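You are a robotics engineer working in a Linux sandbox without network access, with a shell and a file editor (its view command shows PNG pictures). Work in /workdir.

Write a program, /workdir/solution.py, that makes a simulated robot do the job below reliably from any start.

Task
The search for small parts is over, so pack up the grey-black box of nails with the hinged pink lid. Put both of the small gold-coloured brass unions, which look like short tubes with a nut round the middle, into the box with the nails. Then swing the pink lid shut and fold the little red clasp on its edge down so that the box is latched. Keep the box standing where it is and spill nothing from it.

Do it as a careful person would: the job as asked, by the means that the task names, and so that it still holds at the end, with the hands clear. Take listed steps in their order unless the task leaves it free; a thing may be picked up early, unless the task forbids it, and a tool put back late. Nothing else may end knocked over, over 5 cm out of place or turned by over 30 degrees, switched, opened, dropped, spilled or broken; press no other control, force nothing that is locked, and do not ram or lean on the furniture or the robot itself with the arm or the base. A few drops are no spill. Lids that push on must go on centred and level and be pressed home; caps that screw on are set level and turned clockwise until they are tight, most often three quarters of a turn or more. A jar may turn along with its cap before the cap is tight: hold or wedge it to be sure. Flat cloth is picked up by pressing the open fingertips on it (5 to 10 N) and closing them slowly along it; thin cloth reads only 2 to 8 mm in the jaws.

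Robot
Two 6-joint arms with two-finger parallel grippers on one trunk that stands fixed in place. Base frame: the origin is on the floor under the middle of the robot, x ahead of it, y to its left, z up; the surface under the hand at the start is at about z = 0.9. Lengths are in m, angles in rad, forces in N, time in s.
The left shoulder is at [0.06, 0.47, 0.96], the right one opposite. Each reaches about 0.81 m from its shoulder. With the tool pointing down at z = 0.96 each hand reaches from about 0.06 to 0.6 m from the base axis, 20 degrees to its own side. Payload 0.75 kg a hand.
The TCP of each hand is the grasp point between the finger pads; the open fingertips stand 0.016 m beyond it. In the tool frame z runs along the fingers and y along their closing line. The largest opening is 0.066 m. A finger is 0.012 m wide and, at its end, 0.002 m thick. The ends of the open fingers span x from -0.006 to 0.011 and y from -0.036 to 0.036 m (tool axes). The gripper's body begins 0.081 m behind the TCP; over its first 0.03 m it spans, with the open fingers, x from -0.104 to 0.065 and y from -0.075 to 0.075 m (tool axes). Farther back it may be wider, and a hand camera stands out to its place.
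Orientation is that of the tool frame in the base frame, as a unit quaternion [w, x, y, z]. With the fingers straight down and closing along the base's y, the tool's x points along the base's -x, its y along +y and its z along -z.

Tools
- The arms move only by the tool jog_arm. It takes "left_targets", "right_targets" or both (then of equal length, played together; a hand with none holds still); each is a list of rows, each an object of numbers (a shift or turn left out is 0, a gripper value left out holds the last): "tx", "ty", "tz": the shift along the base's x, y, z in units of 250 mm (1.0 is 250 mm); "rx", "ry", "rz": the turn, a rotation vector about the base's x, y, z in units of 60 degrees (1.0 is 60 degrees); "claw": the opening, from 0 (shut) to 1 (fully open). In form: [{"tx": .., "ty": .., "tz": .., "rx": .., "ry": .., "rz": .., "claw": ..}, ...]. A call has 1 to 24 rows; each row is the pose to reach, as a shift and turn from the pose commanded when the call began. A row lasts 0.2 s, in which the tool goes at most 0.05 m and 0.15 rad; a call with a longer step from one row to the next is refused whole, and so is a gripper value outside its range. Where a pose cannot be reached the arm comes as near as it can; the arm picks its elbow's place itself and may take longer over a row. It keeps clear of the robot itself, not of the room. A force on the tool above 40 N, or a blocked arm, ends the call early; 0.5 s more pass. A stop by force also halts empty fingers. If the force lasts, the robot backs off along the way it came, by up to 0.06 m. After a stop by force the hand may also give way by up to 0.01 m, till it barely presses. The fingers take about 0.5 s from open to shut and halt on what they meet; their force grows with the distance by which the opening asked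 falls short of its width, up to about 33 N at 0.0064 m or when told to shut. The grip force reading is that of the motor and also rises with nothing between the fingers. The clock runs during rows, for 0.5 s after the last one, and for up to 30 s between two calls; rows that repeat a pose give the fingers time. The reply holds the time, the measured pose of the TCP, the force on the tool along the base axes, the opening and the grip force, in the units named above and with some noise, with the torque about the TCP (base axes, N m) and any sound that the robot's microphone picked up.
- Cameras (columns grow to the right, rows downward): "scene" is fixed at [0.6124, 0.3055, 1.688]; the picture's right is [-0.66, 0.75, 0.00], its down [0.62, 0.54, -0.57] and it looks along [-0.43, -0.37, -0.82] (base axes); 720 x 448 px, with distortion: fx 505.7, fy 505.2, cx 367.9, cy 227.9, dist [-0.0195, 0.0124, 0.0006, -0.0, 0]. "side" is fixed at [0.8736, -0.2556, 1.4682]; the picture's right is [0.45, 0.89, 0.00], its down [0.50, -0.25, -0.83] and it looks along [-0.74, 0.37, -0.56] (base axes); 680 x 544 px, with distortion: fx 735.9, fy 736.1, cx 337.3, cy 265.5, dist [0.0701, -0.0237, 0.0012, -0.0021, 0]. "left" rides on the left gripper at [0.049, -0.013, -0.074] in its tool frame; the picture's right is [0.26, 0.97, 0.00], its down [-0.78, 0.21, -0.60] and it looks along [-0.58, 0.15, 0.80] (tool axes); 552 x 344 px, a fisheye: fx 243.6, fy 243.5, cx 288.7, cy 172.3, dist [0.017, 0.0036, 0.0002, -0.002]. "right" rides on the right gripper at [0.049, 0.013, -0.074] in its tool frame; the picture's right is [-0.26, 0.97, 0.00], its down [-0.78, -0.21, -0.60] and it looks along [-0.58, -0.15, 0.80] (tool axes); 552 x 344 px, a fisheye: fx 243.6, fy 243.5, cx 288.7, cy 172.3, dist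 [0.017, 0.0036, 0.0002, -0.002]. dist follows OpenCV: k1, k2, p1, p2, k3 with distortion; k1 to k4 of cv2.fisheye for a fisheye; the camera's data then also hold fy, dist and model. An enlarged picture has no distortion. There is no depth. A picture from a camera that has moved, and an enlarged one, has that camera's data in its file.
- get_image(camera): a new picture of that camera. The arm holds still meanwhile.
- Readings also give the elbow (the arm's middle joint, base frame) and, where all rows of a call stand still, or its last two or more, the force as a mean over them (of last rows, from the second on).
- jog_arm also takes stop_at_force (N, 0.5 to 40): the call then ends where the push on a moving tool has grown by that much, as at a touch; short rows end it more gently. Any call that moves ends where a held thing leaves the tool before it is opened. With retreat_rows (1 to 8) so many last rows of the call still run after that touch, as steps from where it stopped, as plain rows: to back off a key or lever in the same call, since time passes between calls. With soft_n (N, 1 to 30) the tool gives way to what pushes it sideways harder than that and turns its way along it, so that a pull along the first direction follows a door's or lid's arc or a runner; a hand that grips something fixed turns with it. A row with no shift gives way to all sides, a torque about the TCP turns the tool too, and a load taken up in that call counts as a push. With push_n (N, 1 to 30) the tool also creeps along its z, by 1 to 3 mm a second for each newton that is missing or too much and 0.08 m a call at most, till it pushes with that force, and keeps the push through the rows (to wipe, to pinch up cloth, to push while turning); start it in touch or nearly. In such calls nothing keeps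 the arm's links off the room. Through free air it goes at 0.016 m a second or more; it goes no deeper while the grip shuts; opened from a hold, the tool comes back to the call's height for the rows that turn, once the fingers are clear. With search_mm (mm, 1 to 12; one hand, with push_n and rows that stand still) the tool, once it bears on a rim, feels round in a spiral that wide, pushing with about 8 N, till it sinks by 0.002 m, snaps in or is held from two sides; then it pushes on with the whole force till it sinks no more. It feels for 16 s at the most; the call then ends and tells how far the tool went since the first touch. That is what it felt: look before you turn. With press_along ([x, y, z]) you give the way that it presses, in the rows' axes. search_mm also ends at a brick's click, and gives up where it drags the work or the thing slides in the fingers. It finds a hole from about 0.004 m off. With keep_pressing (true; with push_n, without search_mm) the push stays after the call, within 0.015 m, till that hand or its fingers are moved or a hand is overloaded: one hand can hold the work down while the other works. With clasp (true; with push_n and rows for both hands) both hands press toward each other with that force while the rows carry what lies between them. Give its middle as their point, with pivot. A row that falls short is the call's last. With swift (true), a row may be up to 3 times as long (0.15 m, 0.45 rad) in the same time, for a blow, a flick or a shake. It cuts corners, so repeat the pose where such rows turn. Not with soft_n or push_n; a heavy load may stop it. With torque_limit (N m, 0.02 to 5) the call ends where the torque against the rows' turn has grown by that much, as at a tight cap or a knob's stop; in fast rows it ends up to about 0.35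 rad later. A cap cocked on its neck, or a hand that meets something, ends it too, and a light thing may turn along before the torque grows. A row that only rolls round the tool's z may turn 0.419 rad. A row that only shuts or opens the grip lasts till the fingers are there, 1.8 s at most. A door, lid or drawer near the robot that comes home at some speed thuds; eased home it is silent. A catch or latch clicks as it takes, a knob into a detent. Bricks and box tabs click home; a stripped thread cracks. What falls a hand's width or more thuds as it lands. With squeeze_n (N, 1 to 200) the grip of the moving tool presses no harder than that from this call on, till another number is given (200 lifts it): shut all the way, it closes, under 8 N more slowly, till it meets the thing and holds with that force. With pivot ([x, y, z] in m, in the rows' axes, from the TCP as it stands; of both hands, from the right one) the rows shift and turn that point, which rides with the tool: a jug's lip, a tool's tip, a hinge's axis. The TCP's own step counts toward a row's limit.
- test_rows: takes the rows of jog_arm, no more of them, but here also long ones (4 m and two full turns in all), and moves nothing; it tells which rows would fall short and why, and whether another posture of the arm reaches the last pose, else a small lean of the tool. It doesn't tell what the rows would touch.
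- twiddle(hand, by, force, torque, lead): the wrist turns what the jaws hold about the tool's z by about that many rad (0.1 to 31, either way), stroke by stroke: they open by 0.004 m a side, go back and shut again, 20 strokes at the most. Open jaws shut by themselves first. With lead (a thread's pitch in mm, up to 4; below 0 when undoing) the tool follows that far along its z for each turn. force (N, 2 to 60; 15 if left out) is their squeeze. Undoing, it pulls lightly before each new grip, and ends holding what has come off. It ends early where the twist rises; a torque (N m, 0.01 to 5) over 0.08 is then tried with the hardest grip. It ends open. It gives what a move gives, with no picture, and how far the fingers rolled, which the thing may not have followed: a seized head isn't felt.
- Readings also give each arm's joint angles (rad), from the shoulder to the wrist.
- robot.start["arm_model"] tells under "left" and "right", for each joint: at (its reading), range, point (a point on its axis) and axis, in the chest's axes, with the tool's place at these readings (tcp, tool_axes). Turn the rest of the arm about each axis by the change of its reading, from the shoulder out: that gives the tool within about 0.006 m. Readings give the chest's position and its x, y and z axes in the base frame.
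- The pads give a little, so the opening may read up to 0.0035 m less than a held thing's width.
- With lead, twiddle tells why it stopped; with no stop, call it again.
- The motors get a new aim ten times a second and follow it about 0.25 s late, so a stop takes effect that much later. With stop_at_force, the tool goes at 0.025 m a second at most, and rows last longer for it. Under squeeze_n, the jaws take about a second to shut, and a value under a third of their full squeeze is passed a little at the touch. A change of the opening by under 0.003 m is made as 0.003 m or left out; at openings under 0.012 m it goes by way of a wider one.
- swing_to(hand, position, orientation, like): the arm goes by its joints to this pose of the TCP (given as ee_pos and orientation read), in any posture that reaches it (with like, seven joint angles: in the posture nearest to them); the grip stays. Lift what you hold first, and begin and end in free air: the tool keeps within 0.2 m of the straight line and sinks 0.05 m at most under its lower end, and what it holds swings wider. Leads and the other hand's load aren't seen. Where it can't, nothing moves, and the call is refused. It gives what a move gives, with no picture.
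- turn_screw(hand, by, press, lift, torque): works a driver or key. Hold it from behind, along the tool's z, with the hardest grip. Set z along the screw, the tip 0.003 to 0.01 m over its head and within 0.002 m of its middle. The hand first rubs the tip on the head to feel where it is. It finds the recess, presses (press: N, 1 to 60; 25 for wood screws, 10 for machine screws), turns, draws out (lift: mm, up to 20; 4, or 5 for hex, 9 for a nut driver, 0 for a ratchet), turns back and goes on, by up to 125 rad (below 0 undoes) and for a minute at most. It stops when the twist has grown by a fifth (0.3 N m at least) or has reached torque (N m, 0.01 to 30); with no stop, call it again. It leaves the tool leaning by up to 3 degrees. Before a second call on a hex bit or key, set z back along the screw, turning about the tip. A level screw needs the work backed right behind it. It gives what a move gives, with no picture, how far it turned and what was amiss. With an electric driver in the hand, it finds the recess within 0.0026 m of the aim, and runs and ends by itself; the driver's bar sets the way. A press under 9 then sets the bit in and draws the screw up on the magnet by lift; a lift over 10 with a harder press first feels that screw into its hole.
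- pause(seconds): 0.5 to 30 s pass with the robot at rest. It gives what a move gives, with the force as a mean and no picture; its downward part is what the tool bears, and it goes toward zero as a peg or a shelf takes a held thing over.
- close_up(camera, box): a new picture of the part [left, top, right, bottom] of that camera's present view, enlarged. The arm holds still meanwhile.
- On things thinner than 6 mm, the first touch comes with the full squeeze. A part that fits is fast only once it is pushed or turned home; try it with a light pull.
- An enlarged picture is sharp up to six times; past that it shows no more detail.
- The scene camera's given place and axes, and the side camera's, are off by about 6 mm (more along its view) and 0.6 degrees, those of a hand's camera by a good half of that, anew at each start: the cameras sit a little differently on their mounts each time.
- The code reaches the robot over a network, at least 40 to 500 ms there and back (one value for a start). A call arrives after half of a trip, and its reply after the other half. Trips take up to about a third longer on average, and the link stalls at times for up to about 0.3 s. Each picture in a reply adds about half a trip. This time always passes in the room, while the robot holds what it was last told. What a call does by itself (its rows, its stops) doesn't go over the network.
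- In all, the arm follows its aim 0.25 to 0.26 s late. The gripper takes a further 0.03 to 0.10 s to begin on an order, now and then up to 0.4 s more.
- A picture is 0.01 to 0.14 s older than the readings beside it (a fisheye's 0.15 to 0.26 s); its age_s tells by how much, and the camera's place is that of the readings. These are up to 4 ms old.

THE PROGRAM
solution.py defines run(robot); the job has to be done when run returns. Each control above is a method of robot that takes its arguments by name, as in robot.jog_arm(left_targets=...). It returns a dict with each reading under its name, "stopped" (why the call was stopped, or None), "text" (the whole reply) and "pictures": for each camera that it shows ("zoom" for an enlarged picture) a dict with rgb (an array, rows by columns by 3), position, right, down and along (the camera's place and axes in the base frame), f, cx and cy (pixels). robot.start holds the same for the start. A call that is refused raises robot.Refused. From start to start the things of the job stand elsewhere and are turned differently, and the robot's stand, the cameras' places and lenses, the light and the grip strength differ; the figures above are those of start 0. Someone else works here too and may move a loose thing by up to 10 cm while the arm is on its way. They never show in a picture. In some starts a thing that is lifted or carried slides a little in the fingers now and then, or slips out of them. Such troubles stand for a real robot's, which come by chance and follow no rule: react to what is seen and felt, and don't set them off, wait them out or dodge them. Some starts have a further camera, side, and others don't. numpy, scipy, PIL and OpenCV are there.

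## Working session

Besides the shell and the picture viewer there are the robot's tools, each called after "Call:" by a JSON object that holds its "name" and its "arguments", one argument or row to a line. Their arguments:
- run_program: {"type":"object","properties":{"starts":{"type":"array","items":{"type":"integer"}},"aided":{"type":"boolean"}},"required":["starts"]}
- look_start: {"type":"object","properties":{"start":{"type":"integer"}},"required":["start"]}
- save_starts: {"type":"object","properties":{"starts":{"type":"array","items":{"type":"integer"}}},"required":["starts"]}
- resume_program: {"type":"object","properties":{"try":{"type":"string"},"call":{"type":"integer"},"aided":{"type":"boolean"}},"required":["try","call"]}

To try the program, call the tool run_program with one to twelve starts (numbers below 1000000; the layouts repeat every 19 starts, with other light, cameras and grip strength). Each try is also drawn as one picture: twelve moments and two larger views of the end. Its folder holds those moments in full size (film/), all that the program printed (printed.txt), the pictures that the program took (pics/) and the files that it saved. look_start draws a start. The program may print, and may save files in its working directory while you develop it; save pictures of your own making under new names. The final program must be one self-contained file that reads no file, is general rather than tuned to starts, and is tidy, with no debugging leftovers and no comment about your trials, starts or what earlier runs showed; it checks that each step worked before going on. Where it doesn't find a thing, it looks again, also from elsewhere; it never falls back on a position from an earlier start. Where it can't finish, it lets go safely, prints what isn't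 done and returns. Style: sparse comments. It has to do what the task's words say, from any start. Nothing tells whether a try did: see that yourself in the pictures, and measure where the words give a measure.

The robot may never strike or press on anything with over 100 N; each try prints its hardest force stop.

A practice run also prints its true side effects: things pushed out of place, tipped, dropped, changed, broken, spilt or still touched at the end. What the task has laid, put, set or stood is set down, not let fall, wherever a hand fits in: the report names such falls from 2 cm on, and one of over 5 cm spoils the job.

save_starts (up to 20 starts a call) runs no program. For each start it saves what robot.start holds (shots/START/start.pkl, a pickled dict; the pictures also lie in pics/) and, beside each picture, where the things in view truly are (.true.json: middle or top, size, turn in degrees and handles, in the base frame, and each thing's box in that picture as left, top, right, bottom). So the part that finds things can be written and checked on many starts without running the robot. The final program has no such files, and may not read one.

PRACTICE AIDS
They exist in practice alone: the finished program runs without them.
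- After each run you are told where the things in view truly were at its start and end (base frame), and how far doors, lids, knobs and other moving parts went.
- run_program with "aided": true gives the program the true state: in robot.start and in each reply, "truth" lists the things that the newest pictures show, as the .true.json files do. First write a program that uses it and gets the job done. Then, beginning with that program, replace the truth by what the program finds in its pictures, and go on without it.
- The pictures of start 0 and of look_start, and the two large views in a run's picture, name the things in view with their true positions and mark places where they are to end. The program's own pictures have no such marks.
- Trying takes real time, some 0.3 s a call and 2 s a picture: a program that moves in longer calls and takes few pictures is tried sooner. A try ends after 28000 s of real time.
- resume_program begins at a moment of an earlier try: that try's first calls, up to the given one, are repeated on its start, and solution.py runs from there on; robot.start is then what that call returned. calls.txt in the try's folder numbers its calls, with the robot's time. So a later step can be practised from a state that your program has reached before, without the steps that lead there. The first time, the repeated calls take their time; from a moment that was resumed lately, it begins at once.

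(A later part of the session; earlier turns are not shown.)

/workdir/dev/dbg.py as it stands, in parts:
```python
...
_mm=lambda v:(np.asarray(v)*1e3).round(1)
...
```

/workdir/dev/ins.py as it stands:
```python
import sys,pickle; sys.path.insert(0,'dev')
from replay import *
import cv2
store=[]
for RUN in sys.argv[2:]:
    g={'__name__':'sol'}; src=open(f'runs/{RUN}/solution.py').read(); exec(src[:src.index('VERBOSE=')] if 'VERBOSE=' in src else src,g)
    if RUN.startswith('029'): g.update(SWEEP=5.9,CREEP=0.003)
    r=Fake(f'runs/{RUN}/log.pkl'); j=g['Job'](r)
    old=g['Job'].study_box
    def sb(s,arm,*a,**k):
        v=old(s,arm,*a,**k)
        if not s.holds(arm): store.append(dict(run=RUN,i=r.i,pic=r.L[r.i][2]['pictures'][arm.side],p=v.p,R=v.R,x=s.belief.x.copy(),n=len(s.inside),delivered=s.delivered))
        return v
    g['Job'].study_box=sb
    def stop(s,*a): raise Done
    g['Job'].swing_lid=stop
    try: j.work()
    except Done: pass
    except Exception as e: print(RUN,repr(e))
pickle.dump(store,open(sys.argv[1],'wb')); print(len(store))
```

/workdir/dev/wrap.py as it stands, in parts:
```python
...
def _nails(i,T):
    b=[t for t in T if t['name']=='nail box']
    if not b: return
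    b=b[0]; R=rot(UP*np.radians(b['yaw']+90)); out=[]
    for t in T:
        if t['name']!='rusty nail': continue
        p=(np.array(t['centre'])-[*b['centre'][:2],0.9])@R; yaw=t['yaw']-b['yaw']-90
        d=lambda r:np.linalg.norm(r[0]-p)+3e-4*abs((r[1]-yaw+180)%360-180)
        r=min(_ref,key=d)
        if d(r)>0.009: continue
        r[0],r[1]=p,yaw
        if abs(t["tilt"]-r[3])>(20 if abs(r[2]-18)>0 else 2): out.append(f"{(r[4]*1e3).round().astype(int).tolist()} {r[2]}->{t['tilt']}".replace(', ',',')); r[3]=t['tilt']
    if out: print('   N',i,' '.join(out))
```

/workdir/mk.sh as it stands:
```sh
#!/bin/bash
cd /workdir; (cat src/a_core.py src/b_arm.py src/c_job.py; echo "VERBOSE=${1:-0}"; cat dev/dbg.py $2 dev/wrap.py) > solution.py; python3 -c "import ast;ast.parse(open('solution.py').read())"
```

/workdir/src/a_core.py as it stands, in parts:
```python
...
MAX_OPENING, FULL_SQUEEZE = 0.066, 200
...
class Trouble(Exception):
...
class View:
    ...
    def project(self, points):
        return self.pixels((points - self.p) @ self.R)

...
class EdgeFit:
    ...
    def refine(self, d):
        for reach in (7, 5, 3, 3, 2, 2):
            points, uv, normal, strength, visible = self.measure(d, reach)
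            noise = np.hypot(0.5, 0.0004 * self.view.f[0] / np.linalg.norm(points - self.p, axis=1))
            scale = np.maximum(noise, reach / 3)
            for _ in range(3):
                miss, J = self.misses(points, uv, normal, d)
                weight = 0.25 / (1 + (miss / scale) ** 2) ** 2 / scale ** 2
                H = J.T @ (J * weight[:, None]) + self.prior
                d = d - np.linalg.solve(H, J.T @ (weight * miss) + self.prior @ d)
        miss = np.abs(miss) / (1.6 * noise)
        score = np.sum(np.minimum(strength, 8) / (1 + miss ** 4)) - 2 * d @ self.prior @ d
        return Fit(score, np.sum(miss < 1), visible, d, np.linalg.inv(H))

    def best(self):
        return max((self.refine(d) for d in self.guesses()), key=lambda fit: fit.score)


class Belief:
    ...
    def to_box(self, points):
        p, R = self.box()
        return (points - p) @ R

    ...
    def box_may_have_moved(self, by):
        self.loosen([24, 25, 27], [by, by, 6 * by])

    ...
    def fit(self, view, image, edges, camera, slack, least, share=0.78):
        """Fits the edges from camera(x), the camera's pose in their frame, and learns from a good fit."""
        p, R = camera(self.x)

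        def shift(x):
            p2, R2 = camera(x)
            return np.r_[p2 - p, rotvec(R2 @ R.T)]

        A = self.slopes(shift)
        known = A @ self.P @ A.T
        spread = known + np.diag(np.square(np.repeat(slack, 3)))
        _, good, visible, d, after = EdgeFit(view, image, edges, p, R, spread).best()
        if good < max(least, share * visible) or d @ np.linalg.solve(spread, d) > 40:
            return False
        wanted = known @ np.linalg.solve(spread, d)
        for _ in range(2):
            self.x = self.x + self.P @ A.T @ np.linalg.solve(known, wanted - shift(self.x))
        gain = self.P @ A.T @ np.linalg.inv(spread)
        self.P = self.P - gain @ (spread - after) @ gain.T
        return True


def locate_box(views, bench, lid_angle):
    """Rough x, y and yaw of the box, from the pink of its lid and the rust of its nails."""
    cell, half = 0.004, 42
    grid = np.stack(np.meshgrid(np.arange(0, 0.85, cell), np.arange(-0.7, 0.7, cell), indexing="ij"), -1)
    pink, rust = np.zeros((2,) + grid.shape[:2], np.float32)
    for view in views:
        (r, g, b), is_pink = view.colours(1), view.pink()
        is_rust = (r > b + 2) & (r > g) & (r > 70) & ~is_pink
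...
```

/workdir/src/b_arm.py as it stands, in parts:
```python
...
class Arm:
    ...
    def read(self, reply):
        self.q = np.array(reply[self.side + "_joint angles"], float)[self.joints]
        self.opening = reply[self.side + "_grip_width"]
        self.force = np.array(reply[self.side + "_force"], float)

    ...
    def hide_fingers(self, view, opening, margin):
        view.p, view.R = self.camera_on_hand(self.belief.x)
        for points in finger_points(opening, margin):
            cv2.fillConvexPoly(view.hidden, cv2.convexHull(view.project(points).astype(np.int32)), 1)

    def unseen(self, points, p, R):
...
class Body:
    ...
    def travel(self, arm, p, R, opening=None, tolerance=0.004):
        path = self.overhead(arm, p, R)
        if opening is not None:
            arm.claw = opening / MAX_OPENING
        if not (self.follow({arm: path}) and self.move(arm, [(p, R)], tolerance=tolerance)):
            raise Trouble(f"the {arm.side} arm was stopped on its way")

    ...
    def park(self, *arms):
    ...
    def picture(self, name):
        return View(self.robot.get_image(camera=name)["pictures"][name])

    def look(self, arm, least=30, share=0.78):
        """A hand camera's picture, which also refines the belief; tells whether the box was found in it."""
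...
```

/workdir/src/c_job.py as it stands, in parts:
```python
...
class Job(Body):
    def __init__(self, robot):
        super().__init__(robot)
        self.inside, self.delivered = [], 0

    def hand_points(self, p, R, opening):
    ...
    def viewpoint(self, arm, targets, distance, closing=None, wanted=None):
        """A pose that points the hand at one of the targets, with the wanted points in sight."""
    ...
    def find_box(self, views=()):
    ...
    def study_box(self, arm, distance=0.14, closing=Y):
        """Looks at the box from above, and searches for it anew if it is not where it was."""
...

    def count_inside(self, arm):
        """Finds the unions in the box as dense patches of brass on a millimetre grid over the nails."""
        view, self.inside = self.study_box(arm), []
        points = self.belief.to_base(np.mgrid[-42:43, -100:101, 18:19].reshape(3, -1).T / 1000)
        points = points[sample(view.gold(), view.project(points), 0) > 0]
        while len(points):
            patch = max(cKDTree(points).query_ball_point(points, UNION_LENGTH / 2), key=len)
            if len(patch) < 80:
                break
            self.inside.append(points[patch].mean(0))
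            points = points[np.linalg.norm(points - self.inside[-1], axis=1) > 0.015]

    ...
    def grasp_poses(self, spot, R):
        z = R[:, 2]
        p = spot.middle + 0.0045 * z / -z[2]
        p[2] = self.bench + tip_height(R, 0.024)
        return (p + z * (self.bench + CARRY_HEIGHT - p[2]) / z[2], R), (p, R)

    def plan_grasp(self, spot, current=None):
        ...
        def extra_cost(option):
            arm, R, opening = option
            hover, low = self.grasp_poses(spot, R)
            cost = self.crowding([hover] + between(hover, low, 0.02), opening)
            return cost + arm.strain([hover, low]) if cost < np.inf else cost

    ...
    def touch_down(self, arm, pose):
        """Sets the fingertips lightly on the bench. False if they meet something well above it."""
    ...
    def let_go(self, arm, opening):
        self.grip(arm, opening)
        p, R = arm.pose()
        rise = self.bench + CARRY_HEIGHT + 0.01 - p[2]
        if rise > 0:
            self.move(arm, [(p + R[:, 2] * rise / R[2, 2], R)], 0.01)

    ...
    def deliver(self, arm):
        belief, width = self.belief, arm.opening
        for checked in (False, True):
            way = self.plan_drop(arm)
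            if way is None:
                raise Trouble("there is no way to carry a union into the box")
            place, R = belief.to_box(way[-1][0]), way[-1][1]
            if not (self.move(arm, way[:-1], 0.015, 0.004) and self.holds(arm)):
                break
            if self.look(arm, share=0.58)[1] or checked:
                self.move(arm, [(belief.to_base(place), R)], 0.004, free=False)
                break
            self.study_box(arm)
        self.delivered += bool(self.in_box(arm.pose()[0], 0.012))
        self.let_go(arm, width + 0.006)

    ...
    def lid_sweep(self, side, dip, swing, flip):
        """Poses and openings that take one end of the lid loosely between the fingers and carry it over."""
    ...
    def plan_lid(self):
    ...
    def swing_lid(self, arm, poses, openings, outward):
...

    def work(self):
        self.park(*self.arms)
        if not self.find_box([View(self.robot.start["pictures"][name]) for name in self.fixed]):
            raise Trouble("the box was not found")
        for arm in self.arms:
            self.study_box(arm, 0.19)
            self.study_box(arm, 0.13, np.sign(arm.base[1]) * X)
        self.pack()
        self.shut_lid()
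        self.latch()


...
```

View /workdir/v/a.png

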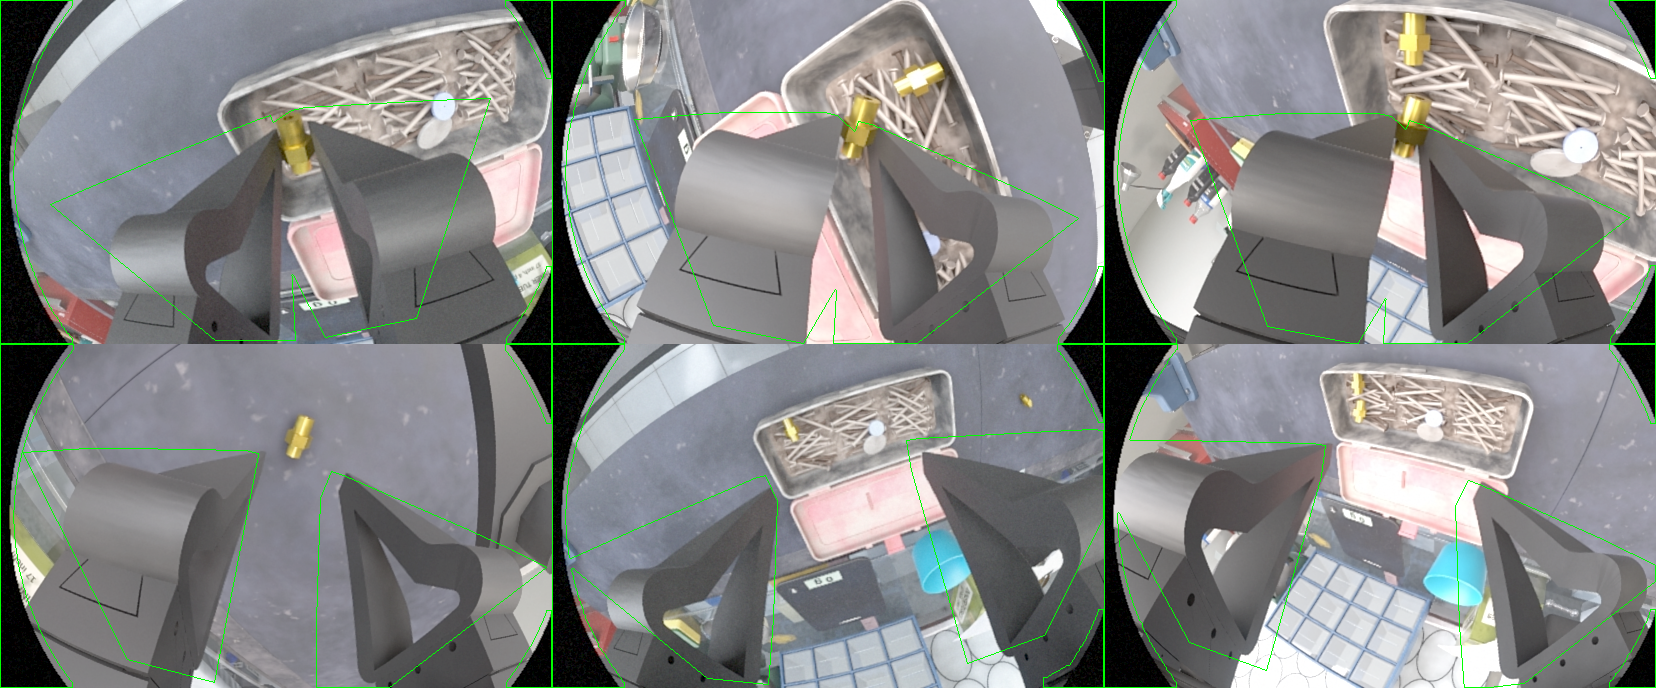

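```bash
cd /workdir; python3 - <<'E'
def sub(f,a,b):
    s=open(f).read(); assert s.count(a)==1,(f,a,s.count(a)); open(f,'w').write(s.replace(a,b)) 
A,B,C='src/a_core.py','src/b_arm.py','src/c_job.py'
sub(B,"""            cv2.fillConvexPoly(view.hidden, cv2.convexHull(view.project(points).astype(np.int32)), 1)
""","""            uv = view.project(points)
            below = uv * [1, 0] + [0, len(view.hidden)]
            cv2.fillConvexPoly(view.hidden, cv2.convexHull(np.vstack([uv, below]).astype(np.int32)), 1)
""")
sub(C,"self.look(arm, share=0.58)[1]","self.look(arm, 25, 0.5)[1]")
sub(C,"        self.inside, self.delivered = [], 0\n","        self.inside, self.delivered, self.taken_from = [], 0, None\n")
sub(C,"""        hover, low = self.grasp_poses(spot, R)
        near =""","""        hover, low = self.taken_from = self.grasp_poses(spot, R)
        near =""")
s=open(C).read(); i=s.index("    def work(self):")
s=s[:i]+'''    # The whole

    def withdraw(self):
        """Puts back what a hand still holds, and takes both hands away."""
        for arm in filter(self.holds, self.arms):
            hover, low = self.taken_from
            self.travel(arm, *hover)
            self.touch_down(arm, low)
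            self.let_go(arm, arm.opening + 0.012)
        self.park(*self.arms)

    def attempt(self, step):
        try:
            step()
        except (Trouble, self.robot.Refused) as trouble:
            print("Held up:", trouble)
            return False
        return True

    def achieve(self, step):
        for _ in range(2):
            if self.attempt(step):
                return True
            self.attempt(self.withdraw)
        return False


def run(robot):
    job = Job(robot)
    steps = [("find the box", job.survey), ("put both unions into the box", job.pack), ("shut the lid", job.shut_lid),
             ("latch the clasp", job.latch), ("take the hands away", job.withdraw)]
    while steps and job.achieve(steps[0][1]):
        steps.pop(0)
    if steps:
        print("Not done:", ", ".join(name for name, _ in steps))
    else:
        print("Both unions are in the box, and the box is shut and latched.")
'''
open(C,'w').write(s)
sub(C,"""    def count_inside(self, arm):""","""    def survey(self):
        \"\"\"Finds the box, and calibrates both arms on it.\"\"\"
        self.park(*self.arms)
        found = self.find_box([View(self.robot.start["pictures"][name]) for name in self.fixed])
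        for arm in self.arms:
            pose = not found and self.viewpoint(arm, [np.array([0.4, 0.3 * arm.base[1], self.bench])], 0.22, Y)
            if pose:
                self.travel(arm, *pose, MAX_OPENING, tolerance=None)
                view = self.picture(arm.side)
                self.park(arm)
                found = self.find_box([view])
        if not found:
            raise Trouble("the box was not found")
        for arm in self.arms:
            self.study_box(arm, 0.19)
            self.study_box(arm, 0.13, np.sign(arm.base[1]) * X)

    def count_inside(self, arm):""")
sub(C,"""        for _ in range(3):
            plan = self.plan_lid()
            if plan is None:
                break
            self.study_box(plan[0])
            self.swing_lid(plan[0], *self.lid_sweep(*plan[1:]))
            self.belief.box_may_have_moved(0.004)
            self.study_box(plan[0])
            if self.lid_angle == 0:
                return
        raise Trouble("the lid is not shut")
""","""        for _ in range(2):
            plan = self.plan_lid()
            if plan is None:
                break
            arm, *way = plan
            self.study_box(arm)
            if self.lid_angle != 0:
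                self.swing_lid(arm, *self.lid_sweep(*way))
                self.belief.box_may_have_moved(0.004)
                self.study_box(arm)
            if self.lid_angle == 0:
                return
        raise Trouble("the lid is not shut")
""")
E
cat >> dev/dbg.py <<'E'
def _tu(s):
    T=s.robot.log[-1][2].get('truth',[]); b=[t for t in T if t['name']=='nail box']
    return [(((np.array(t['centre'])-[*b[0]['centre'][:2],0.9])*1e3).round().astype(int).tolist(),int(t['yaw']%180)) for t in T if 'union' in t['name']] if b else ''
_lg=Job.let_go
def _let_go(s,arm,o):
    p,R=arm.pose(); a=_tu(s); w=arm.opening; _lg(s,arm,o)
    print(f'[{len(s.robot.log)-1}] let_go {arm.side[0]} w{w} at {_mm(s.belief.to_box(p))} tilt {np.degrees(np.arccos(-R[2,2])):.0f} {a} -> {_tu(s)}')
Job.let_go=_let_go
QUIET=('count_inside','clasp_angle')
E
sed -i 's/^try: j.work()/try: j.survey(); j.pack(); j.shut_lid(); j.latch()/; s/    try: j.work()/    try: j.survey(); j.pack(); j.shut_lid(); j.latch()/' dev/ov.py dev/ins.py
sed -i 's/if abs(t\["tilt"\]-r\[3\])>(20 if abs(r\[2\]-18)>0 else 2)/if abs(t["tilt"]-r[3])>(30 if abs(r[2]-18)>0 else 12)/' dev/dbg.py
./mk.sh -1
```

```text
(no output)
```

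Call:
{"name": "run_program", "arguments": {
  "starts": [3,11,13,14,15,16,4,1],
  "aided": true
}}

```text
start 3: the program ran to its end; ended at 228 s after 112 calls; force stops 0; side effects: none; picture: runs/033_start3/film.png
truly, at the start (base frame, m): brass union middle [0.476, 0.153, 0.906], turned 37.0 degrees; nail box middle [0.359, -0.03, 0.917], turned -90.0 degrees; brass union middle [0.324, -0.199, 0.906], turned -114.0 degrees; nail box lid middle [0.454, -0.03, 0.935], turned to 166.0 degrees (shut 0.0, open 166.0); nail box clasp middle [0.507, -0.03, 0.953], turned to 60.0 degrees (shut 0.0, open 60.0); rusty nail middle [0.339, 0.034, 0.914], turned -65.0 degrees; rusty nail middle [0.343, 0.025, 0.917], turned -128.0 degrees; rusty nail middle [0.359, 0.033, 0.916], turned 45.0 degrees; rusty nail middle [0.338, 0.03, 0.909], turned -124.0 degrees; rusty nail middle [0.328, 0.032, 0.906], turned -88.0 degrees; rusty nail middle [0.352, 0.03, 0.913], turned 120.0 degrees; rusty nail middle [0.343, -0.096, 0.91], turned -120.0 degrees; rusty nail middle [0.332, -0.093, 0.906], turned -87.0 degrees; rusty nail middle [0.349, 0.029, 0.91], turned 67.0 degrees; rusty nail middle [0.337, -0.079, 0.91], turned -128.0 degrees; rusty nail middle [0.339, 0.03, 0.906], turned 93.0 degrees
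truly, at the end (base frame, m): brass union middle [0.334, -0.102, 0.915], turned 0.0 degrees; nail box middle [0.361, -0.029, 0.917], turned -91.0 degrees; brass union middle [0.335, -0.075, 0.916], turned 175.0 degrees; nail box lid middle [0.362, -0.029, 0.946], turned to -0.0 degrees (shut 0.0, open 166.0); nail box clasp middle [0.315, -0.028, 0.933], turned to -0.0 degrees (shut 0.0, open 60.0); vice jaw middle [0.235, -0.65, 0.97], slid to 0.0 (shut 0.0, open 0.08); vice screw bar middle [0.16, -0.65, 0.946], turned to 0.0 degrees (shut 0.0, open 200.0); rusty nail middle [0.36, -0.098, 0.912], turned 118.0 degrees; rusty nail middle [0.346, -0.094, 0.91], turned -118.0 degrees; rusty nail middle [0.343, -0.092, 0.906], turned 91.0 degrees; rusty nail middle [0.376, -0.095, 0.912], turned 96.0 degrees; rusty nail middle [0.334, -0.091, 0.906], turned -88.0 degrees; rusty nail middle [0.363, -0.091, 0.906], turned 94.0 degrees; rusty nail middle [0.366, -0.091, 0.912], turned -70.0 degrees; rusty nail middle [0.387, -0.097, 0.912], turned -121.0 degrees; rusty nail middle [0.362, -0.09, 0.909], turned -105.0 degrees
truly, parts that move: nail box lid turns from 0 (shut) to 166 (open) degrees: 166 at the start, -0 to 166 on the way, -0 at the end; nail box clasp turns from 0 (shut) to 60 (open) degrees: 60 at the start, -0 to 60 on the way, -0 at the end; vice jaw slides from 0 (shut) to 80 (open) mm: 0 at the start, 0 to 0 on the way, 0 at the end; vice screw bar turns from 0 (shut) to 200 (open) degrees: 0 at the start, 0 to 0 on the way, 0 at the end
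[38] let_go l w0.0128 at [-23.9 -78.5  27.4] tilt 30 [([-26, -74, 33], 175), ([-35, -169, 6], 66)] -> [([-26, -74, 17], 176), ([-34, -169, 6], 66)]
[41] count_inside [array([-25.2, -72.5,  18. ])]
[62] let_go r w0.0128 at [-20.9 -51.5  23.8] tilt 0 [([-26, -74, 17], 176), ([-17, -51, 31], 10)] -> [([-25, -74, 15], 1), ([-25, -47, 17], 175)]
[65] count_inside [array([-25.5, -47. ,  18. ]), array([-26.8, -72.8,  18. ])]
   >> 77 ['heard: thud']
   N 83 [24,-66,13] 81->110
   N 84 [-1,6,16] 18->73
   N 93 [-1,6,16] 18->81
   >> 102 ['heard: click']
   N 103 [-1,6,16] 18->78
[111] clasp_angle 1
   N 112 [2,-61,10] 32->56
Both unions are in the box, and the box is shut and latched.

start 11: the program ran to its end; ended at 232 s after 118 calls; force stops 0; side effects: none; picture: runs/033_start11/film.png
truly, at the start (base frame, m): brass union middle [0.414, 0.192, 0.906], turned 29.0 degrees; nail box middle [0.359, -0.03, 0.917], turned -90.0 degrees; brass union middle [0.285, -0.256, 0.906], turned -83.0 degrees; nail box lid middle [0.454, -0.03, 0.935], turned to 166.0 degrees (shut 0.0, open 166.0); nail box clasp middle [0.507, -0.03, 0.953], turned to 60.0 degrees (shut 0.0, open 60.0); rusty nail middle [0.339, 0.034, 0.914], turned -65.0 degrees; rusty nail middle [0.343, 0.025, 0.917], turned -128.0 degrees; rusty nail middle [0.359, 0.033, 0.916], turned 45.0 degrees; rusty nail middle [0.328, 0.032, 0.906], turned -88.0 degrees; rusty nail middle [0.338, 0.03, 0.909], turned -124.0 degrees; rusty nail middle [0.352, 0.03, 0.913], turned 120.0 degrees; rusty nail middle [0.349, 0.029, 0.91], turned 67.0 degrees; rusty nail middle [0.339, 0.03, 0.906], turned 93.0 degrees; rusty nail middle [0.366, 0.027, 0.913], turned -77.0 degrees; rusty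 nail middle [0.348, 0.027, 0.906], turned -85.0 degrees; rusty nail middle [0.358, 0.029, 0.909], turned -106.0 degrees
truly, at the end (base frame, m): brass union middle [0.335, -0.1, 0.915], turned 1.0 degrees; nail box middle [0.363, -0.03, 0.917], turned -91.0 degrees; brass union middle [0.349, -0.122, 0.913], turned -1.0 degrees; nail box lid middle [0.364, -0.03, 0.946], turned to -0.0 degrees (shut 0.0, open 166.0); nail box clasp middle [0.317, -0.028, 0.933], turned to -0.0 degrees (shut 0.0, open 60.0); vice jaw middle [0.235, -0.65, 0.97], slid to 0.0 (shut 0.0, open 0.08); vice screw bar middle [0.16, -0.65, 0.946], turned to 0.0 degrees (shut 0.0, open 200.0); rusty nail middle [0.361, -0.096, 0.913], turned 119.0 degrees; rusty nail middle [0.346, -0.095, 0.91], turned -118.0 degrees; rusty nail middle [0.345, -0.092, 0.906], turned 90.0 degrees; rusty nail middle [0.378, -0.095, 0.912], turned 96.0 degrees; rusty nail middle [0.368, -0.092, 0.912], turned -68.0 degrees; rusty nail middle [0.389, -0.098, 0.912], turned -121.0 degrees; rusty nail middle [0.366, -0.09, 0.909], turned -98.0 degrees; rusty nail middle [0.358, -0.085, 0.909], turned 72.0 degrees; rusty nail middle [0.356, -0.089, 0.906], turned -81.0 degrees
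truly, parts that move: nail box lid turns from 0 (shut) to 166 (open) degrees: 166 at the start, -0 to 166 on the way, -0 at the end; nail box clasp turns from 0 (shut) to 60 (open) degrees: 60 at the start, -0 to 60 on the way, -0 at the end; vice jaw slides from 0 (shut) to 80 (open) mm: 0 at the start, 0 to 0 on the way, 0 at the end; vice screw bar turns from 0 (shut) to 200 (open) degrees: 0 at the start, 0 to 0 on the way, 0 at the end
   N 37 [-22,-49,10] 88->45
[38] let_go l w0.0129 at [-24.  -77.5  24.5] tilt 30 [([-25, -71, 28], 178), ([-74, -226, 6], 97)] -> [([-25, -73, 15], 0), ([-73, -226, 6], 97)]
[41] count_inside [array([-24.6, -67.5,  18. ])]
[68] let_go r w0.0112 at [-13.6 -78.2  25.9] tilt 1 [([-26, -72, 15], 1), ([-13, -78, 30], 96)] -> [([-26, -72, 15], 2), ([-11, -91, 15], 8)]
[71] count_inside [array([-13.9, -88.7,  18. ]), array([-27. , -69.7,  18. ])]
   >> 86 ['heard: thud']
   N 92 [24,-66,13] 81->109
   N 93 [-1,6,16] 18->62
   N 102 [-1,6,16] 18->56
   >> 110 ['heard: click']
[117] clasp_angle 1
   N 118 [2,-61,10] 32->3
Both unions are in the box, and the box is shut and latched.

start 13: the program ran to its end; ended at 269 s after 113 calls; force stops 0; side effects: none; picture: runs/033_start13/film.png
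truly, at the start (base frame, m): brass union middle [0.43, 0.174, 0.906], turned 4.0 degrees; nail box middle [0.359, -0.03, 0.917], turned -90.0 degrees; brass union middle [0.335, -0.252, 0.906], turned -120.0 degrees; nail box lid middle [0.454, -0.03, 0.935], turned to 166.0 degrees (shut 0.0, open 166.0); nail box clasp middle [0.507, -0.03, 0.953], turned to 60.0 degrees (shut 0.0, open 60.0); rusty nail middle [0.339, 0.034, 0.914], turned -65.0 degrees; rusty nail middle [0.343, 0.025, 0.917], turned -128.0 degrees; rusty nail middle [0.359, 0.033, 0.916], turned 45.0 degrees; rusty nail middle [0.328, 0.032, 0.906], turned -88.0 degrees; rusty nail middle [0.338, 0.03, 0.909], turned -124.0 degrees; rusty nail middle [0.352, 0.029, 0.913], turned 120.0 degrees; rusty nail middle [0.349, 0.029, 0.91], turned 67.0 degrees; rusty nail middle [0.339, 0.03, 0.906], turned 93.0 degrees; rusty nail middle [0.357, -0.095, 0.913], turned 116.0 degrees; rusty nail middle [0.343, -0.096, 0.91], turned -120.0 degrees; rusty nail middle [0.348, 0.027, 0.906], turned -85.0 degrees
truly, at the end (base frame, m): brass union middle [0.338, -0.078, 0.915], turned 1.0 degrees; nail box middle [0.365, -0.03, 0.917], turned -91.0 degrees; brass union middle [0.338, -0.104, 0.915], turned -164.0 degrees; nail box lid middle [0.366, -0.03, 0.946], turned to -0.0 degrees (shut 0.0, open 166.0); nail box clasp middle [0.318, -0.029, 0.933], turned to -0.0 degrees (shut 0.0, open 60.0); vice jaw middle [0.234, -0.65, 0.97], slid to 0.0 (shut 0.0, open 0.08); vice screw bar middle [0.16, -0.65, 0.946], turned to 0.0 degrees (shut 0.0, open 200.0); rusty nail middle [0.362, -0.098, 0.912], turned 114.0 degrees; rusty nail middle [0.35, -0.096, 0.91], turned -119.0 degrees; rusty nail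 middle [0.347, -0.093, 0.906], turned 91.0 degrees; rusty nail middle [0.337, -0.092, 0.906], turned -88.0 degrees; rusty nail middle [0.38, -0.096, 0.912], turned 96.0 degrees; rusty nail middle [0.37, -0.092, 0.913], turned -70.0 degrees; rusty nail middle [0.367, -0.091, 0.91], turned -105.0 degrees; rusty nail middle [0.391, -0.098, 0.912], turned -121.0 degrees; rusty nail middle [0.357, -0.09, 0.906], turned -85.0 degrees
truly, parts that move: nail box lid turns from 0 (shut) to 166 (open) degrees: 166 at the start, -0 to 166 on the way, -0 at the end; nail box clasp turns from 0 (shut) to 60 (open) degrees: 60 at the start, -0 to 60 on the way, -0 at the end; vice jaw slides from 0 (shut) to 80 (open) mm: 0 at the start, 0 to 0 on the way, 0 at the end; vice screw bar turns from 0 (shut) to 200 (open) degrees: 0 at the start, 0 to 0 on the way, 0 at the end
   LOOK FAILED r False [(23, 26, 1.8)] box [367.4 -34.7 901.2] 0.2
   N 40 [-4,-56,9] 66->7
[41] let_go r w0.0129 at [-24.1 -75.1  22.5] tilt 0 [([71, 204, 6], 4), ([-22, -76, 30], 7)] -> [([72, 204, 6], 4), ([-25, -75, 15], 13)]
[44] count_inside [array([-25.1, -73.5,  18. ])]
   N 68 [-22,-49,10] 88->114
[69] let_go l w0.0129 at [-20.4 -49.   26.2] tilt 25 [([-21, -46, 33], 0), ([-25, -75, 15], 13)] -> [([-26, -48, 15], 2), ([-25, -75, 15], 17)]
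[72] count_inside [array([-25., -47.,  18.]), array([-24.2, -67.4,  18. ])]
   >> 84 ['heard: thud']
   N 90 [24,-66,13] 81->108
   N 94 [-1,6,16] 18->28
   N 101 [-1,6,16] 18->13
   >> 105 ['heard: click']
[112] clasp_angle 6
Both unions are in the box, and the box is shut and latched.

start 14: the program ran to its end; ended at 221 s after 113 calls; force stops 0; side effects: none; picture: runs/033_start14/film.png
truly, at the start (base frame, m): brass union middle [0.444, 0.167, 0.906], turned 166.0 degrees; nail box middle [0.359, -0.03, 0.917], turned -90.0 degrees; brass union middle [0.283, -0.197, 0.906], turned -155.0 degrees; nail box lid middle [0.454, -0.03, 0.935], turned to 166.0 degrees (shut 0.0, open 166.0); nail box clasp middle [0.507, -0.03, 0.953], turned to 60.0 degrees (shut 0.0, open 60.0); rusty nail middle [0.339, 0.034, 0.914], turned -65.0 degrees; rusty nail middle [0.343, 0.025, 0.917], turned -128.0 degrees; rusty nail middle [0.359, 0.033, 0.916], turned 45.0 degrees; rusty nail middle [0.338, 0.03, 0.909], turned -124.0 degrees; rusty nail middle [0.328, 0.032, 0.906], turned -88.0 degrees; rusty nail middle [0.352, 0.03, 0.913], turned 120.0 degrees; rusty nail middle [0.349, 0.029, 0.91], turned 67.0 degrees; rusty nail middle [0.339, 0.03, 0.906], turned 93.0 degrees; rusty nail middle [0.366, 0.027, 0.913], turned -77.0 degrees; rusty nail middle [0.337, -0.079, 0.91], turned -128.0 degrees; rusty nail middle [0.332, -0.093, 0.906], turned -87.0 degrees
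truly, at the end (base frame, m): brass union middle [0.336, -0.102, 0.915], turned 180.0 degrees; nail box middle [0.365, -0.03, 0.917], turned -92.0 degrees; brass union middle [0.349, -0.081, 0.918], turned -180.0 degrees; nail box lid middle [0.366, -0.03, 0.946], turned to -0.0 degrees (shut 0.0, open 166.0); nail box clasp middle [0.318, -0.028, 0.933], turned to -0.0 degrees (shut 0.0, open 60.0); vice jaw middle [0.235, -0.65, 0.97], slid to 0.0 (shut 0.0, open 0.08); vice screw bar middle [0.16, -0.65, 0.946], turned to 0.0 degrees (shut 0.0, open 200.0); rusty nail middle [0.352, -0.1, 0.914], turned 122.0 degrees; rusty nail middle [0.346, -0.093, 0.906], turned 90.0 degrees; rusty nail middle [0.348, -0.093, 0.909], turned -119.0 degrees; rusty nail middle [0.378, -0.096, 0.912], turned 97.0 degrees; rusty nail middle [0.336, -0.091, 0.906], turned -89.0 degrees; rusty nail middle [0.368, -0.091, 0.912], turned -72.0 degrees; rusty nail middle [0.364, -0.091, 0.909], turned -107.0 degrees; rusty nail middle [0.359, -0.086, 0.909], turned 69.0 degrees; rusty nail middle [0.356, -0.09, 0.906], turned -86.0 degrees
truly, parts that move: nail box lid turns from 0 (shut) to 166 (open) degrees: 166 at the start, -0 to 166 on the way, -0 at the end; nail box clasp turns from 0 (shut) to 60 (open) degrees: 60 at the start, -0 to 60 on the way, -0 at the end; vice jaw slides from 0 (shut) to 80 (open) mm: 0 at the start, 0 to 0 on the way, 0 at the end; vice screw bar turns from 0 (shut) to 200 (open) degrees: 0 at the start, 0 to 0 on the way, 0 at the end
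   N 37 [-16,-66,10] 46->8
[38] let_go l w0.013 at [-24.8 -77.5  29.6] tilt 30 [([-24, -74, 36], 179), ([-76, -167, 6], 25)] -> [([-25, -73, 16], 177), ([-75, -167, 6], 25)]
[41] count_inside [array([-26. , -70.6,  18. ])]
   N 62 [-4,-56,9] 66->43
[63] let_go r w0.013 at [-15.  -51.4  23.7] tilt 0 [([-25, -73, 16], 177), ([-12, -52, 31], 8)] -> [([-25, -73, 15], 1), ([-13, -52, 18], 2)]
[66] count_inside [array([-16.4, -51.6,  18. ]), array([-26.5, -72. ,  18. ])]
   >> 78 ['heard: thud']
   N 85 [-1,6,16] 18->73
   N 95 [-1,6,16] 18->81
   N 100 [-1,6,16] 18->78
   N 105 [-15,-5,9] 8->45 [-15,-5,9] 8->2
   >> 105 ['heard: click']
   N 106 [-15,-5,9] 8->45 [-15,-5,9] 8->2
   N 107 [-15,-5,9] 8->45 [-15,-5,9] 8->2
   N 108 [-15,-5,9] 8->45 [-15,-5,9] 8->2
   N 109 [-15,-5,9] 8->45 [-15,-5,9] 8->2
   N 110 [-15,-5,9] 8->45 [-15,-5,9] 8->2
   N 111 [-15,-5,9] 8->45 [-15,-5,9] 8->2
   N 112 [-15,-5,9] 8->45 [-15,-5,9] 8->2
[112] clasp_angle 0
Both unions are in the box, and the box is shut and latched.

start 15: the program ran to its end; ended at 260 s after 118 calls; force stops 0; side effects: none; picture: runs/033_start15/film.png
truly, at the start (base frame, m): brass union middle [0.487, 0.133, 0.906], turned -164.0 degrees; nail box middle [0.359, -0.03, 0.917], turned -90.0 degrees; brass union middle [0.506, -0.137, 0.906], turned 111.0 degrees; nail box lid middle [0.454, -0.03, 0.935], turned to 166.0 degrees (shut 0.0, open 166.0); nail box clasp middle [0.507, -0.03, 0.953], turned to 60.0 degrees (shut 0.0, open 60.0); rusty nail middle [0.339, 0.034, 0.914], turned -65.0 degrees; rusty nail middle [0.343, 0.025, 0.917], turned -128.0 degrees; rusty nail middle [0.359, 0.033, 0.916], turned 45.0 degrees; rusty nail middle [0.328, 0.032, 0.906], turned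 -88.0 degrees; rusty nail middle [0.338, 0.03, 0.909], turned -124.0 degrees; rusty nail middle [0.352, 0.03, 0.913], turned 120.0 degrees; rusty nail middle [0.349, 0.029, 0.91], turned 67.0 degrees; rusty nail middle [0.339, 0.03, 0.906], turned 93.0 degrees; rusty nail middle [0.357, -0.095, 0.913], turned 116.0 degrees; rusty nail middle [0.366, 0.027, 0.913], turned -77.0 degrees; rusty nail middle [0.348, 0.027, 0.906], turned -85.0 degrees
truly, at the end (base frame, m): brass union middle [0.335, -0.081, 0.917], turned -1.0 degrees; nail box middle [0.362, -0.029, 0.917], turned -91.0 degrees; brass union middle [0.341, -0.115, 0.91], turned 85.0 degrees; nail box lid middle [0.363, -0.029, 0.946], turned to -0.0 degrees (shut 0.0, open 166.0); nail box clasp middle [0.316, -0.028, 0.933], turned to -0.0 degrees (shut 0.0, open 60.0); vice jaw middle [0.235, -0.65, 0.97], slid to 0.0 (shut 0.0, open 0.08); vice screw bar middle [0.16, -0.65, 0.946], turned to 0.0 degrees (shut 0.0, open 200.0); rusty nail middle [0.359, -0.095, 0.913], turned 117.0 degrees; rusty nail middle [0.348, -0.092, 0.906], turned 98.0 degrees; rusty nail middle [0.342, -0.092, 0.909], turned -133.0 degrees; rusty nail middle [0.377, -0.095, 0.912], turned 95.0 degrees; rusty nail middle [0.334, -0.091, 0.906], turned -88.0 degrees; rusty nail middle [0.366, -0.091, 0.912], turned -68.0 degrees; rusty nail middle [0.388, -0.097, 0.912], turned -122.0 degrees; rusty nail middle [0.363, -0.09, 0.909], turned -104.0 degrees; rusty nail middle [0.359, -0.085, 0.909], turned 76.0 degrees
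truly, parts that move: nail box lid turns from 0 (shut) to 166 (open) degrees: 166 at the start, -0 to 166 on the way, -0 at the end; nail box clasp turns from 0 (shut) to 60 (open) degrees: 60 at the start, -0 to 60 on the way, -0 at the end; vice jaw slides from 0 (shut) to 80 (open) mm: 0 at the start, 0 to 0 on the way, 0 at the end; vice screw bar turns from 0 (shut) to 200 (open) degrees: 0 at the start, 0 to 0 on the way, 0 at the end; counting scale tare button slides from 0 (shut) to 2 (open) mm: -0 at the start, -0 to -0 on the way, -0 at the end
   N 40 [2,-61,10] 32->54
[41] let_go r w0.0128 at [-21.3 -80.4  22.4] tilt 5 [([128, 163, 6], 16), ([-21, -80, 26], 94)] -> [([128, 163, 6], 16), ([-21, -86, 11], 81)]
[44] count_inside [array([-24.3, -82.7,  18. ])]
   LOOK FAILED l False [(18, 18, 1.3)] box [354.7 -30.2 901.7] 0.3
   N 74 [-22,-49,10] 88->44
[75] let_go l w0.0128 at [-25.2 -55.7  25.8] tilt 25 [([-25, -53, 32], 2), ([-21, -86, 11], 81)] -> [([-28, -53, 17], 179), ([-21, -86, 11], 81)]
[78] count_inside [array([-24.5, -80. ,  18. ]), array([-25.6, -52.7,  18. ])]
   >> 88 ['heard: thud']
   N 94 [24,-66,13] 81->109
   N 95 [-1,6,16] 18->74
   N 104 [-1,6,16] 18->68
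   N 110 [-1,6,16] 18->56
   >> 110 ['heard: click']
   N 112 [-1,6,16] 18->51
[117] clasp_angle 1
Both unions are in the box, and the box is shut and latched.

start 16: the program ran to its end; ended at 227 s after 106 calls; force stops 0; side effects: none; picture: runs/033_start16/film.png
truly, at the start (base frame, m): brass union middle [0.445, 0.083, 0.906], turned -166.0 degrees; nail box middle [0.409, -0.08, 0.917], turned -90.0 degrees; brass union middle [0.453, -0.233, 0.906], turned -126.0 degrees; nail box lid middle [0.504, -0.08, 0.935], turned to 166.0 degrees (shut 0.0, open 166.0); nail box clasp middle [0.557, -0.08, 0.953], turned to 60.0 degrees (shut 0.0, open 60.0); rusty nail middle [0.382, -0.143, 0.906], turned -87.0 degrees; rusty nail middle [0.393, -0.146, 0.91], turned -120.0 degrees; rusty nail middle [0.387, -0.129, 0.91], turned -128.0 degrees; rusty nail middle [0.391, -0.144, 0.906], turned 91.0 degrees; rusty nail middle [0.407, -0.145, 0.913], turned 116.0 degrees; rusty nail middle [0.405, -0.136, 0.909], turned 67.0 degrees; rusty nail middle [0.397, -0.136, 0.906], turned -82.0 degrees; rusty nail middle [0.414, -0.142, 0.913], turned -69.0 degrees; rusty nail middle [0.402, -0.14, 0.906], turned -84.0 degrees; rusty nail middle [0.411, -0.141, 0.91], turned -104.0 degrees; rusty nail middle [0.411, -0.142, 0.906], turned 95.0 degrees
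truly, at the end (base frame, m): brass union middle [0.385, -0.152, 0.915], turned 158.0 degrees; nail box middle [0.413, -0.081, 0.917], turned -92.0 degrees; brass union middle [0.407, -0.167, 0.913], turned -92.0 degrees; nail box lid middle [0.414, -0.081, 0.946], turned to -0.0 degrees (shut 0.0, open 166.0); nail box clasp middle [0.367, -0.079, 0.933], turned to -0.0 degrees (shut 0.0, open 60.0); vice jaw middle [0.285, -0.7, 0.97], slid to 0.0 (shut 0.0, open 0.08); rusty nail middle [0.395, -0.145, 0.909], turned -120.0 degrees; rusty nail middle [0.395, -0.144, 0.906], turned 90.0 degrees; rusty nail middle [0.385, -0.143, 0.906], turned -88.0 degrees; rusty nail middle [0.41, -0.146, 0.912], turned 113.0 degrees; vice screw bar middle [0.21, -0.7, 0.946], turned to 0.0 degrees (shut 0.0, open 200.0); rusty nail middle [0.427, -0.147, 0.912], turned 95.0 degrees; rusty nail middle [0.417, -0.143, 0.912], turned -68.0 degrees; rusty nail middle [0.404, -0.141, 0.906], turned -85.0 degrees; rusty nail middle [0.407, -0.136, 0.909], turned 70.0 degrees; rusty nail middle [0.417, -0.143, 0.906], turned 82.0 degrees
truly, parts that move: nail box lid turns from 0 (shut) to 166 (open) degrees: 166 at the start, -0 to 166 on the way, -0 at the end; nail box clasp turns from 0 (shut) to 60 (open) degrees: 60 at the start, -0 to 60 on the way, -0 at the end; vice jaw slides from 0 (shut) to 80 (open) mm: 0 at the start, 0 to 0 on the way, 0 at the end; vice screw bar turns from 0 (shut) to 200 (open) degrees: 0 at the start, 0 to 0 on the way, 0 at the end
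[38] let_go l w0.013 at [-24.4 -72.6  25.2] tilt 40 [([-23, -71, 32], 159), ([44, -153, 6], 54)] -> [([-26, -73, 15], 158), ([45, -153, 6], 54)]
[41] count_inside [array([-26.2, -69.2,  18. ])]
[60] let_go r w0.0133 at [-15.3 -79.5  22.3] tilt 0 [([-26, -72, 15], 158), ([-13, -79, 30], 72)] -> [([-26, -73, 16], 159), ([-4, -86, 13], 90)]
[63] count_inside [array([ -9.9, -85.1,  18. ]), array([-26.7, -72.6,  18. ])]
   >> 75 ['heard: thud']
   LOOK FAILED l False [(65, 68, 0.2), (105, 137, 0.9)] box [410.5 -78.9 900.4] 0.4
   N 85 [-1,6,16] 18->64
   N 91 [-1,6,16] 18->60
   N 94 [-1,6,16] 18->56
   N 97 [-1,6,16] 18->53
   >> 97 ['heard: click']
[105] clasp_angle 1
Both unions are in the box, and the box is shut and latched.

start 4: the program ran to its end; ended at 279 s after 113 calls; force stops 0; side effects: none; picture: runs/033_start4/film.png
truly, at the start (base frame, m): brass union middle [0.434, 0.201, 0.906], turned -63.0 degrees; nail box middle [0.408, -0.08, 0.917], turned -90.0 degrees; brass union middle [0.403, -0.255, 0.906], turned -116.0 degrees; nail box lid middle [0.504, -0.08, 0.935], turned to 166.0 degrees (shut 0.0, open 166.0); nail box clasp middle [0.557, -0.08, 0.953], turned to 60.0 degrees (shut 0.0, open 60.0); rusty nail middle [0.382, -0.143, 0.906], turned -87.0 degrees; rusty nail middle [0.393, -0.146, 0.91], turned -120.0 degrees; rusty nail middle [0.387, -0.129, 0.91], turned -128.0 degrees; rusty nail middle [0.391, -0.144, 0.906], turned 91.0 degrees; rusty nail middle [0.407, -0.145, 0.913], turned 116.0 degrees; rusty nail middle [0.405, -0.136, 0.909], turned 67.0 degrees; rusty nail middle [0.414, -0.142, 0.913], turned -69.0 degrees; rusty nail middle [0.397, -0.136, 0.906], turned -82.0 degrees; rusty nail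 middle [0.401, -0.141, 0.906], turned -84.0 degrees; rusty nail middle [0.411, -0.141, 0.91], turned -104.0 degrees; rusty nail middle [0.425, -0.145, 0.912], turned 96.0 degrees
truly, at the end (base frame, m): brass union middle [0.384, -0.12, 0.913], turned -15.0 degrees; nail box middle [0.41, -0.082, 0.917], turned -91.0 degrees; brass union middle [0.383, -0.16, 0.914], turned -170.0 degrees; nail box lid middle [0.411, -0.082, 0.946], turned to -0.0 degrees (shut 0.0, open 166.0); nail box clasp middle [0.363, -0.081, 0.933], turned to -0.0 degrees (shut 0.0, open 60.0); vice jaw middle [0.284, -0.7, 0.97], slid to 0.0 (shut 0.0, open 0.08); rusty nail middle [0.41, -0.156, 0.912], turned 112.0 degrees; rusty nail middle [0.384, -0.15, 0.906], turned -86.0 degrees; rusty nail middle [0.397, -0.148, 0.91], turned -111.0 degrees; rusty nail middle [0.392, -0.146, 0.906], turned 91.0 degrees; vice screw bar middle [0.21, -0.7, 0.946], turned to 0.0 degrees (shut 0.0, open 200.0); rusty nail middle [0.415, -0.146, 0.912], turned -71.0 degrees; rusty nail middle [0.425, -0.148, 0.912], turned 96.0 degrees; rusty nail middle [0.389, -0.135, 0.91], turned -138.0 degrees; rusty nail middle [0.412, -0.144, 0.906], turned 93.0 degrees; rusty nail middle [0.402, -0.142, 0.906], turned -85.0 degrees
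truly, parts that move: nail box lid turns from 0 (shut) to 166 (open) degrees: 166 at the start, -0 to 166 on the way, -0 at the end; nail box clasp turns from 0 (shut) to 60 (open) degrees: 60 at the start, -0 to 60 on the way, -0 at the end; vice jaw slides from 0 (shut) to 80 (open) mm: 0 at the start, 0 to 0 on the way, 0 at the end; vice screw bar turns from 0 (shut) to 200 (open) degrees: 0 at the start, 0 to 0 on the way, 0 at the end
   LOOK FAILED r False [(24, 24, 0.5)] box [406.9 -81.8 900.7] -0.6
   N 39 [-2,-65,13] 4->44 [2,-61,10] 32->56
[40] let_go r w0.013 at [-25.2 -73.9  23.8] tilt 0 [([26, 281, 6], 117), ([-21, -75, 31], 0)] -> [([26, 281, 6], 117), ([-26, -74, 14], 2)]
[43] count_inside [array([-26.4, -72.5,  18. ])]
   N 67 [-1,6,16] 18->151
   N 72 [-1,6,16] 18->148
[72] let_go l w0.013 at [-25.9 -47.5  28.1] tilt 40 [([-25, -40, 31], 170), ([-26, -74, 14], 2)] -> [([-24, -38, 13], 166), ([-25, -78, 15], 10)]
[75] count_inside [array([-25.8, -36.5,  18. ]), array([-26.3, -72.2,  18. ])]
   >> 85 ['heard: thud']
   N 92 [-1,6,16] 18->142
   >> 105 ['heard: click']
   N 107 [-1,6,16] 18->124
[112] clasp_angle 0
Both unions are in the box, and the box is shut and latched.

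start 1: the program ran to its end; ended at 371 s after 197 calls; force stops 0; side effects: none; picture: runs/033_start1/film.png
truly, at the start (base frame, m): brass union middle [0.385, 0.223, 0.906], turned -132.0 degrees; nail box middle [0.359, -0.03, 0.917], turned -90.0 degrees; brass union middle [0.351, -0.216, 0.906], turned 177.0 degrees; nail box lid middle [0.454, -0.03, 0.935], turned to 166.0 degrees (shut 0.0, open 166.0); nail box clasp middle [0.507, -0.03, 0.953], turned to 60.0 degrees (shut 0.0, open 60.0); rusty nail middle [0.339, 0.034, 0.914], turned -65.0 degrees; rusty nail middle [0.343, 0.025, 0.917], turned -128.0 degrees; rusty nail middle [0.359, 0.033, 0.916], turned 45.0 degrees; rusty nail middle [0.328, 0.032, 0.906], turned -88.0 degrees; rusty nail middle [0.338, 0.03, 0.909], turned -124.0 degrees; rusty nail middle [0.352, 0.029, 0.913], turned 120.0 degrees; rusty nail middle [0.349, 0.029, 0.91], turned 67.0 degrees; rusty nail middle [0.339, 0.03, 0.906], turned 93.0 degrees; rusty nail middle [0.366, 0.027, 0.913], turned -77.0 degrees; rusty nail middle [0.348, 0.027, 0.906], turned -85.0 degrees; rusty nail middle [0.358, 0.029, 0.909], turned -106.0 degrees
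truly, at the end (base frame, m): nail box middle [0.366, -0.026, 0.917], turned -92.0 degrees; nail box lid middle [0.367, -0.026, 0.946], turned to -0.0 degrees (shut 0.0, open 166.0); nail box clasp middle [0.319, -0.025, 0.933], turned to -0.0 degrees (shut 0.0, open 60.0); vice jaw middle [0.234, -0.65, 0.97], slid to 0.0 (shut 0.0, open 0.08); vice screw bar middle [0.16, -0.65, 0.946], turned to 0.0 degrees (shut 0.0, open 200.0); counting scale tare button middle [0.584, -0.205, 0.919], slid to -0.0 (shut 0.0, open 0.002); steel parts dish middle [0.65, -0.37, 0.921], turned -90.0 degrees; sponge middle [0.65, -0.55, 0.916]
truly, parts that move: nail box lid turns from 0 (shut) to 166 (open) degrees: 166 at the start, -0 to 166 on the way, -0 at the end; nail box clasp turns from 0 (shut) to 60 (open) degrees: 60 at the start, -0 to 60 on the way, -0 at the end; vice jaw slides from 0 (shut) to 80 (open) mm: 0 at the start, 0 to 0 on the way, 0 at the end; vice screw bar turns from 0 (shut) to 200 (open) degrees: 0 at the start, 0 to 0 on the way, 0 at the end; counting scale tare button slides from 0 (shut) to 2 (open) mm: -0 at the start, -0 to -0 on the way, -0 at the end
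   N 42 [-16,-66,10] 46->25 [-4,-56,9] 66->87
[43] let_go r w0.0129 at [-24.6 -73.3  21.5] tilt 0 [([26, 253, 6], 48), ([-22, -75, 29], 173)] -> [([27, 253, 6], 48), ([-26, -73, 15], 4)]
[46] count_inside [array([-27.8, -70. ,  18. ])]
[68] let_go l w0.0129 at [-16.1 -77.4  29.6] tilt 35 [([-19, -72, 36], 4), ([-26, -73, 15], 4)] -> [([-25, -71, 28], 171), ([-25, -74, 14], 3)]
[71] count_inside [array([-23.6, -71.6,  18. ])]
   >> 132 ['heard: thud']
   N 138 [24,-66,13] 81->108
   N 140 [-1,6,16] 18->61
   N 148 [-1,6,16] 18->55
[167] clasp_angle 21
   >> 189 ['heard: click']
   N 191 [-1,6,16] 18->51
[196] clasp_angle 1
   N 197 [2,-61,10] 32->10
Both unions are in the box, and the box is shut and latched.
```

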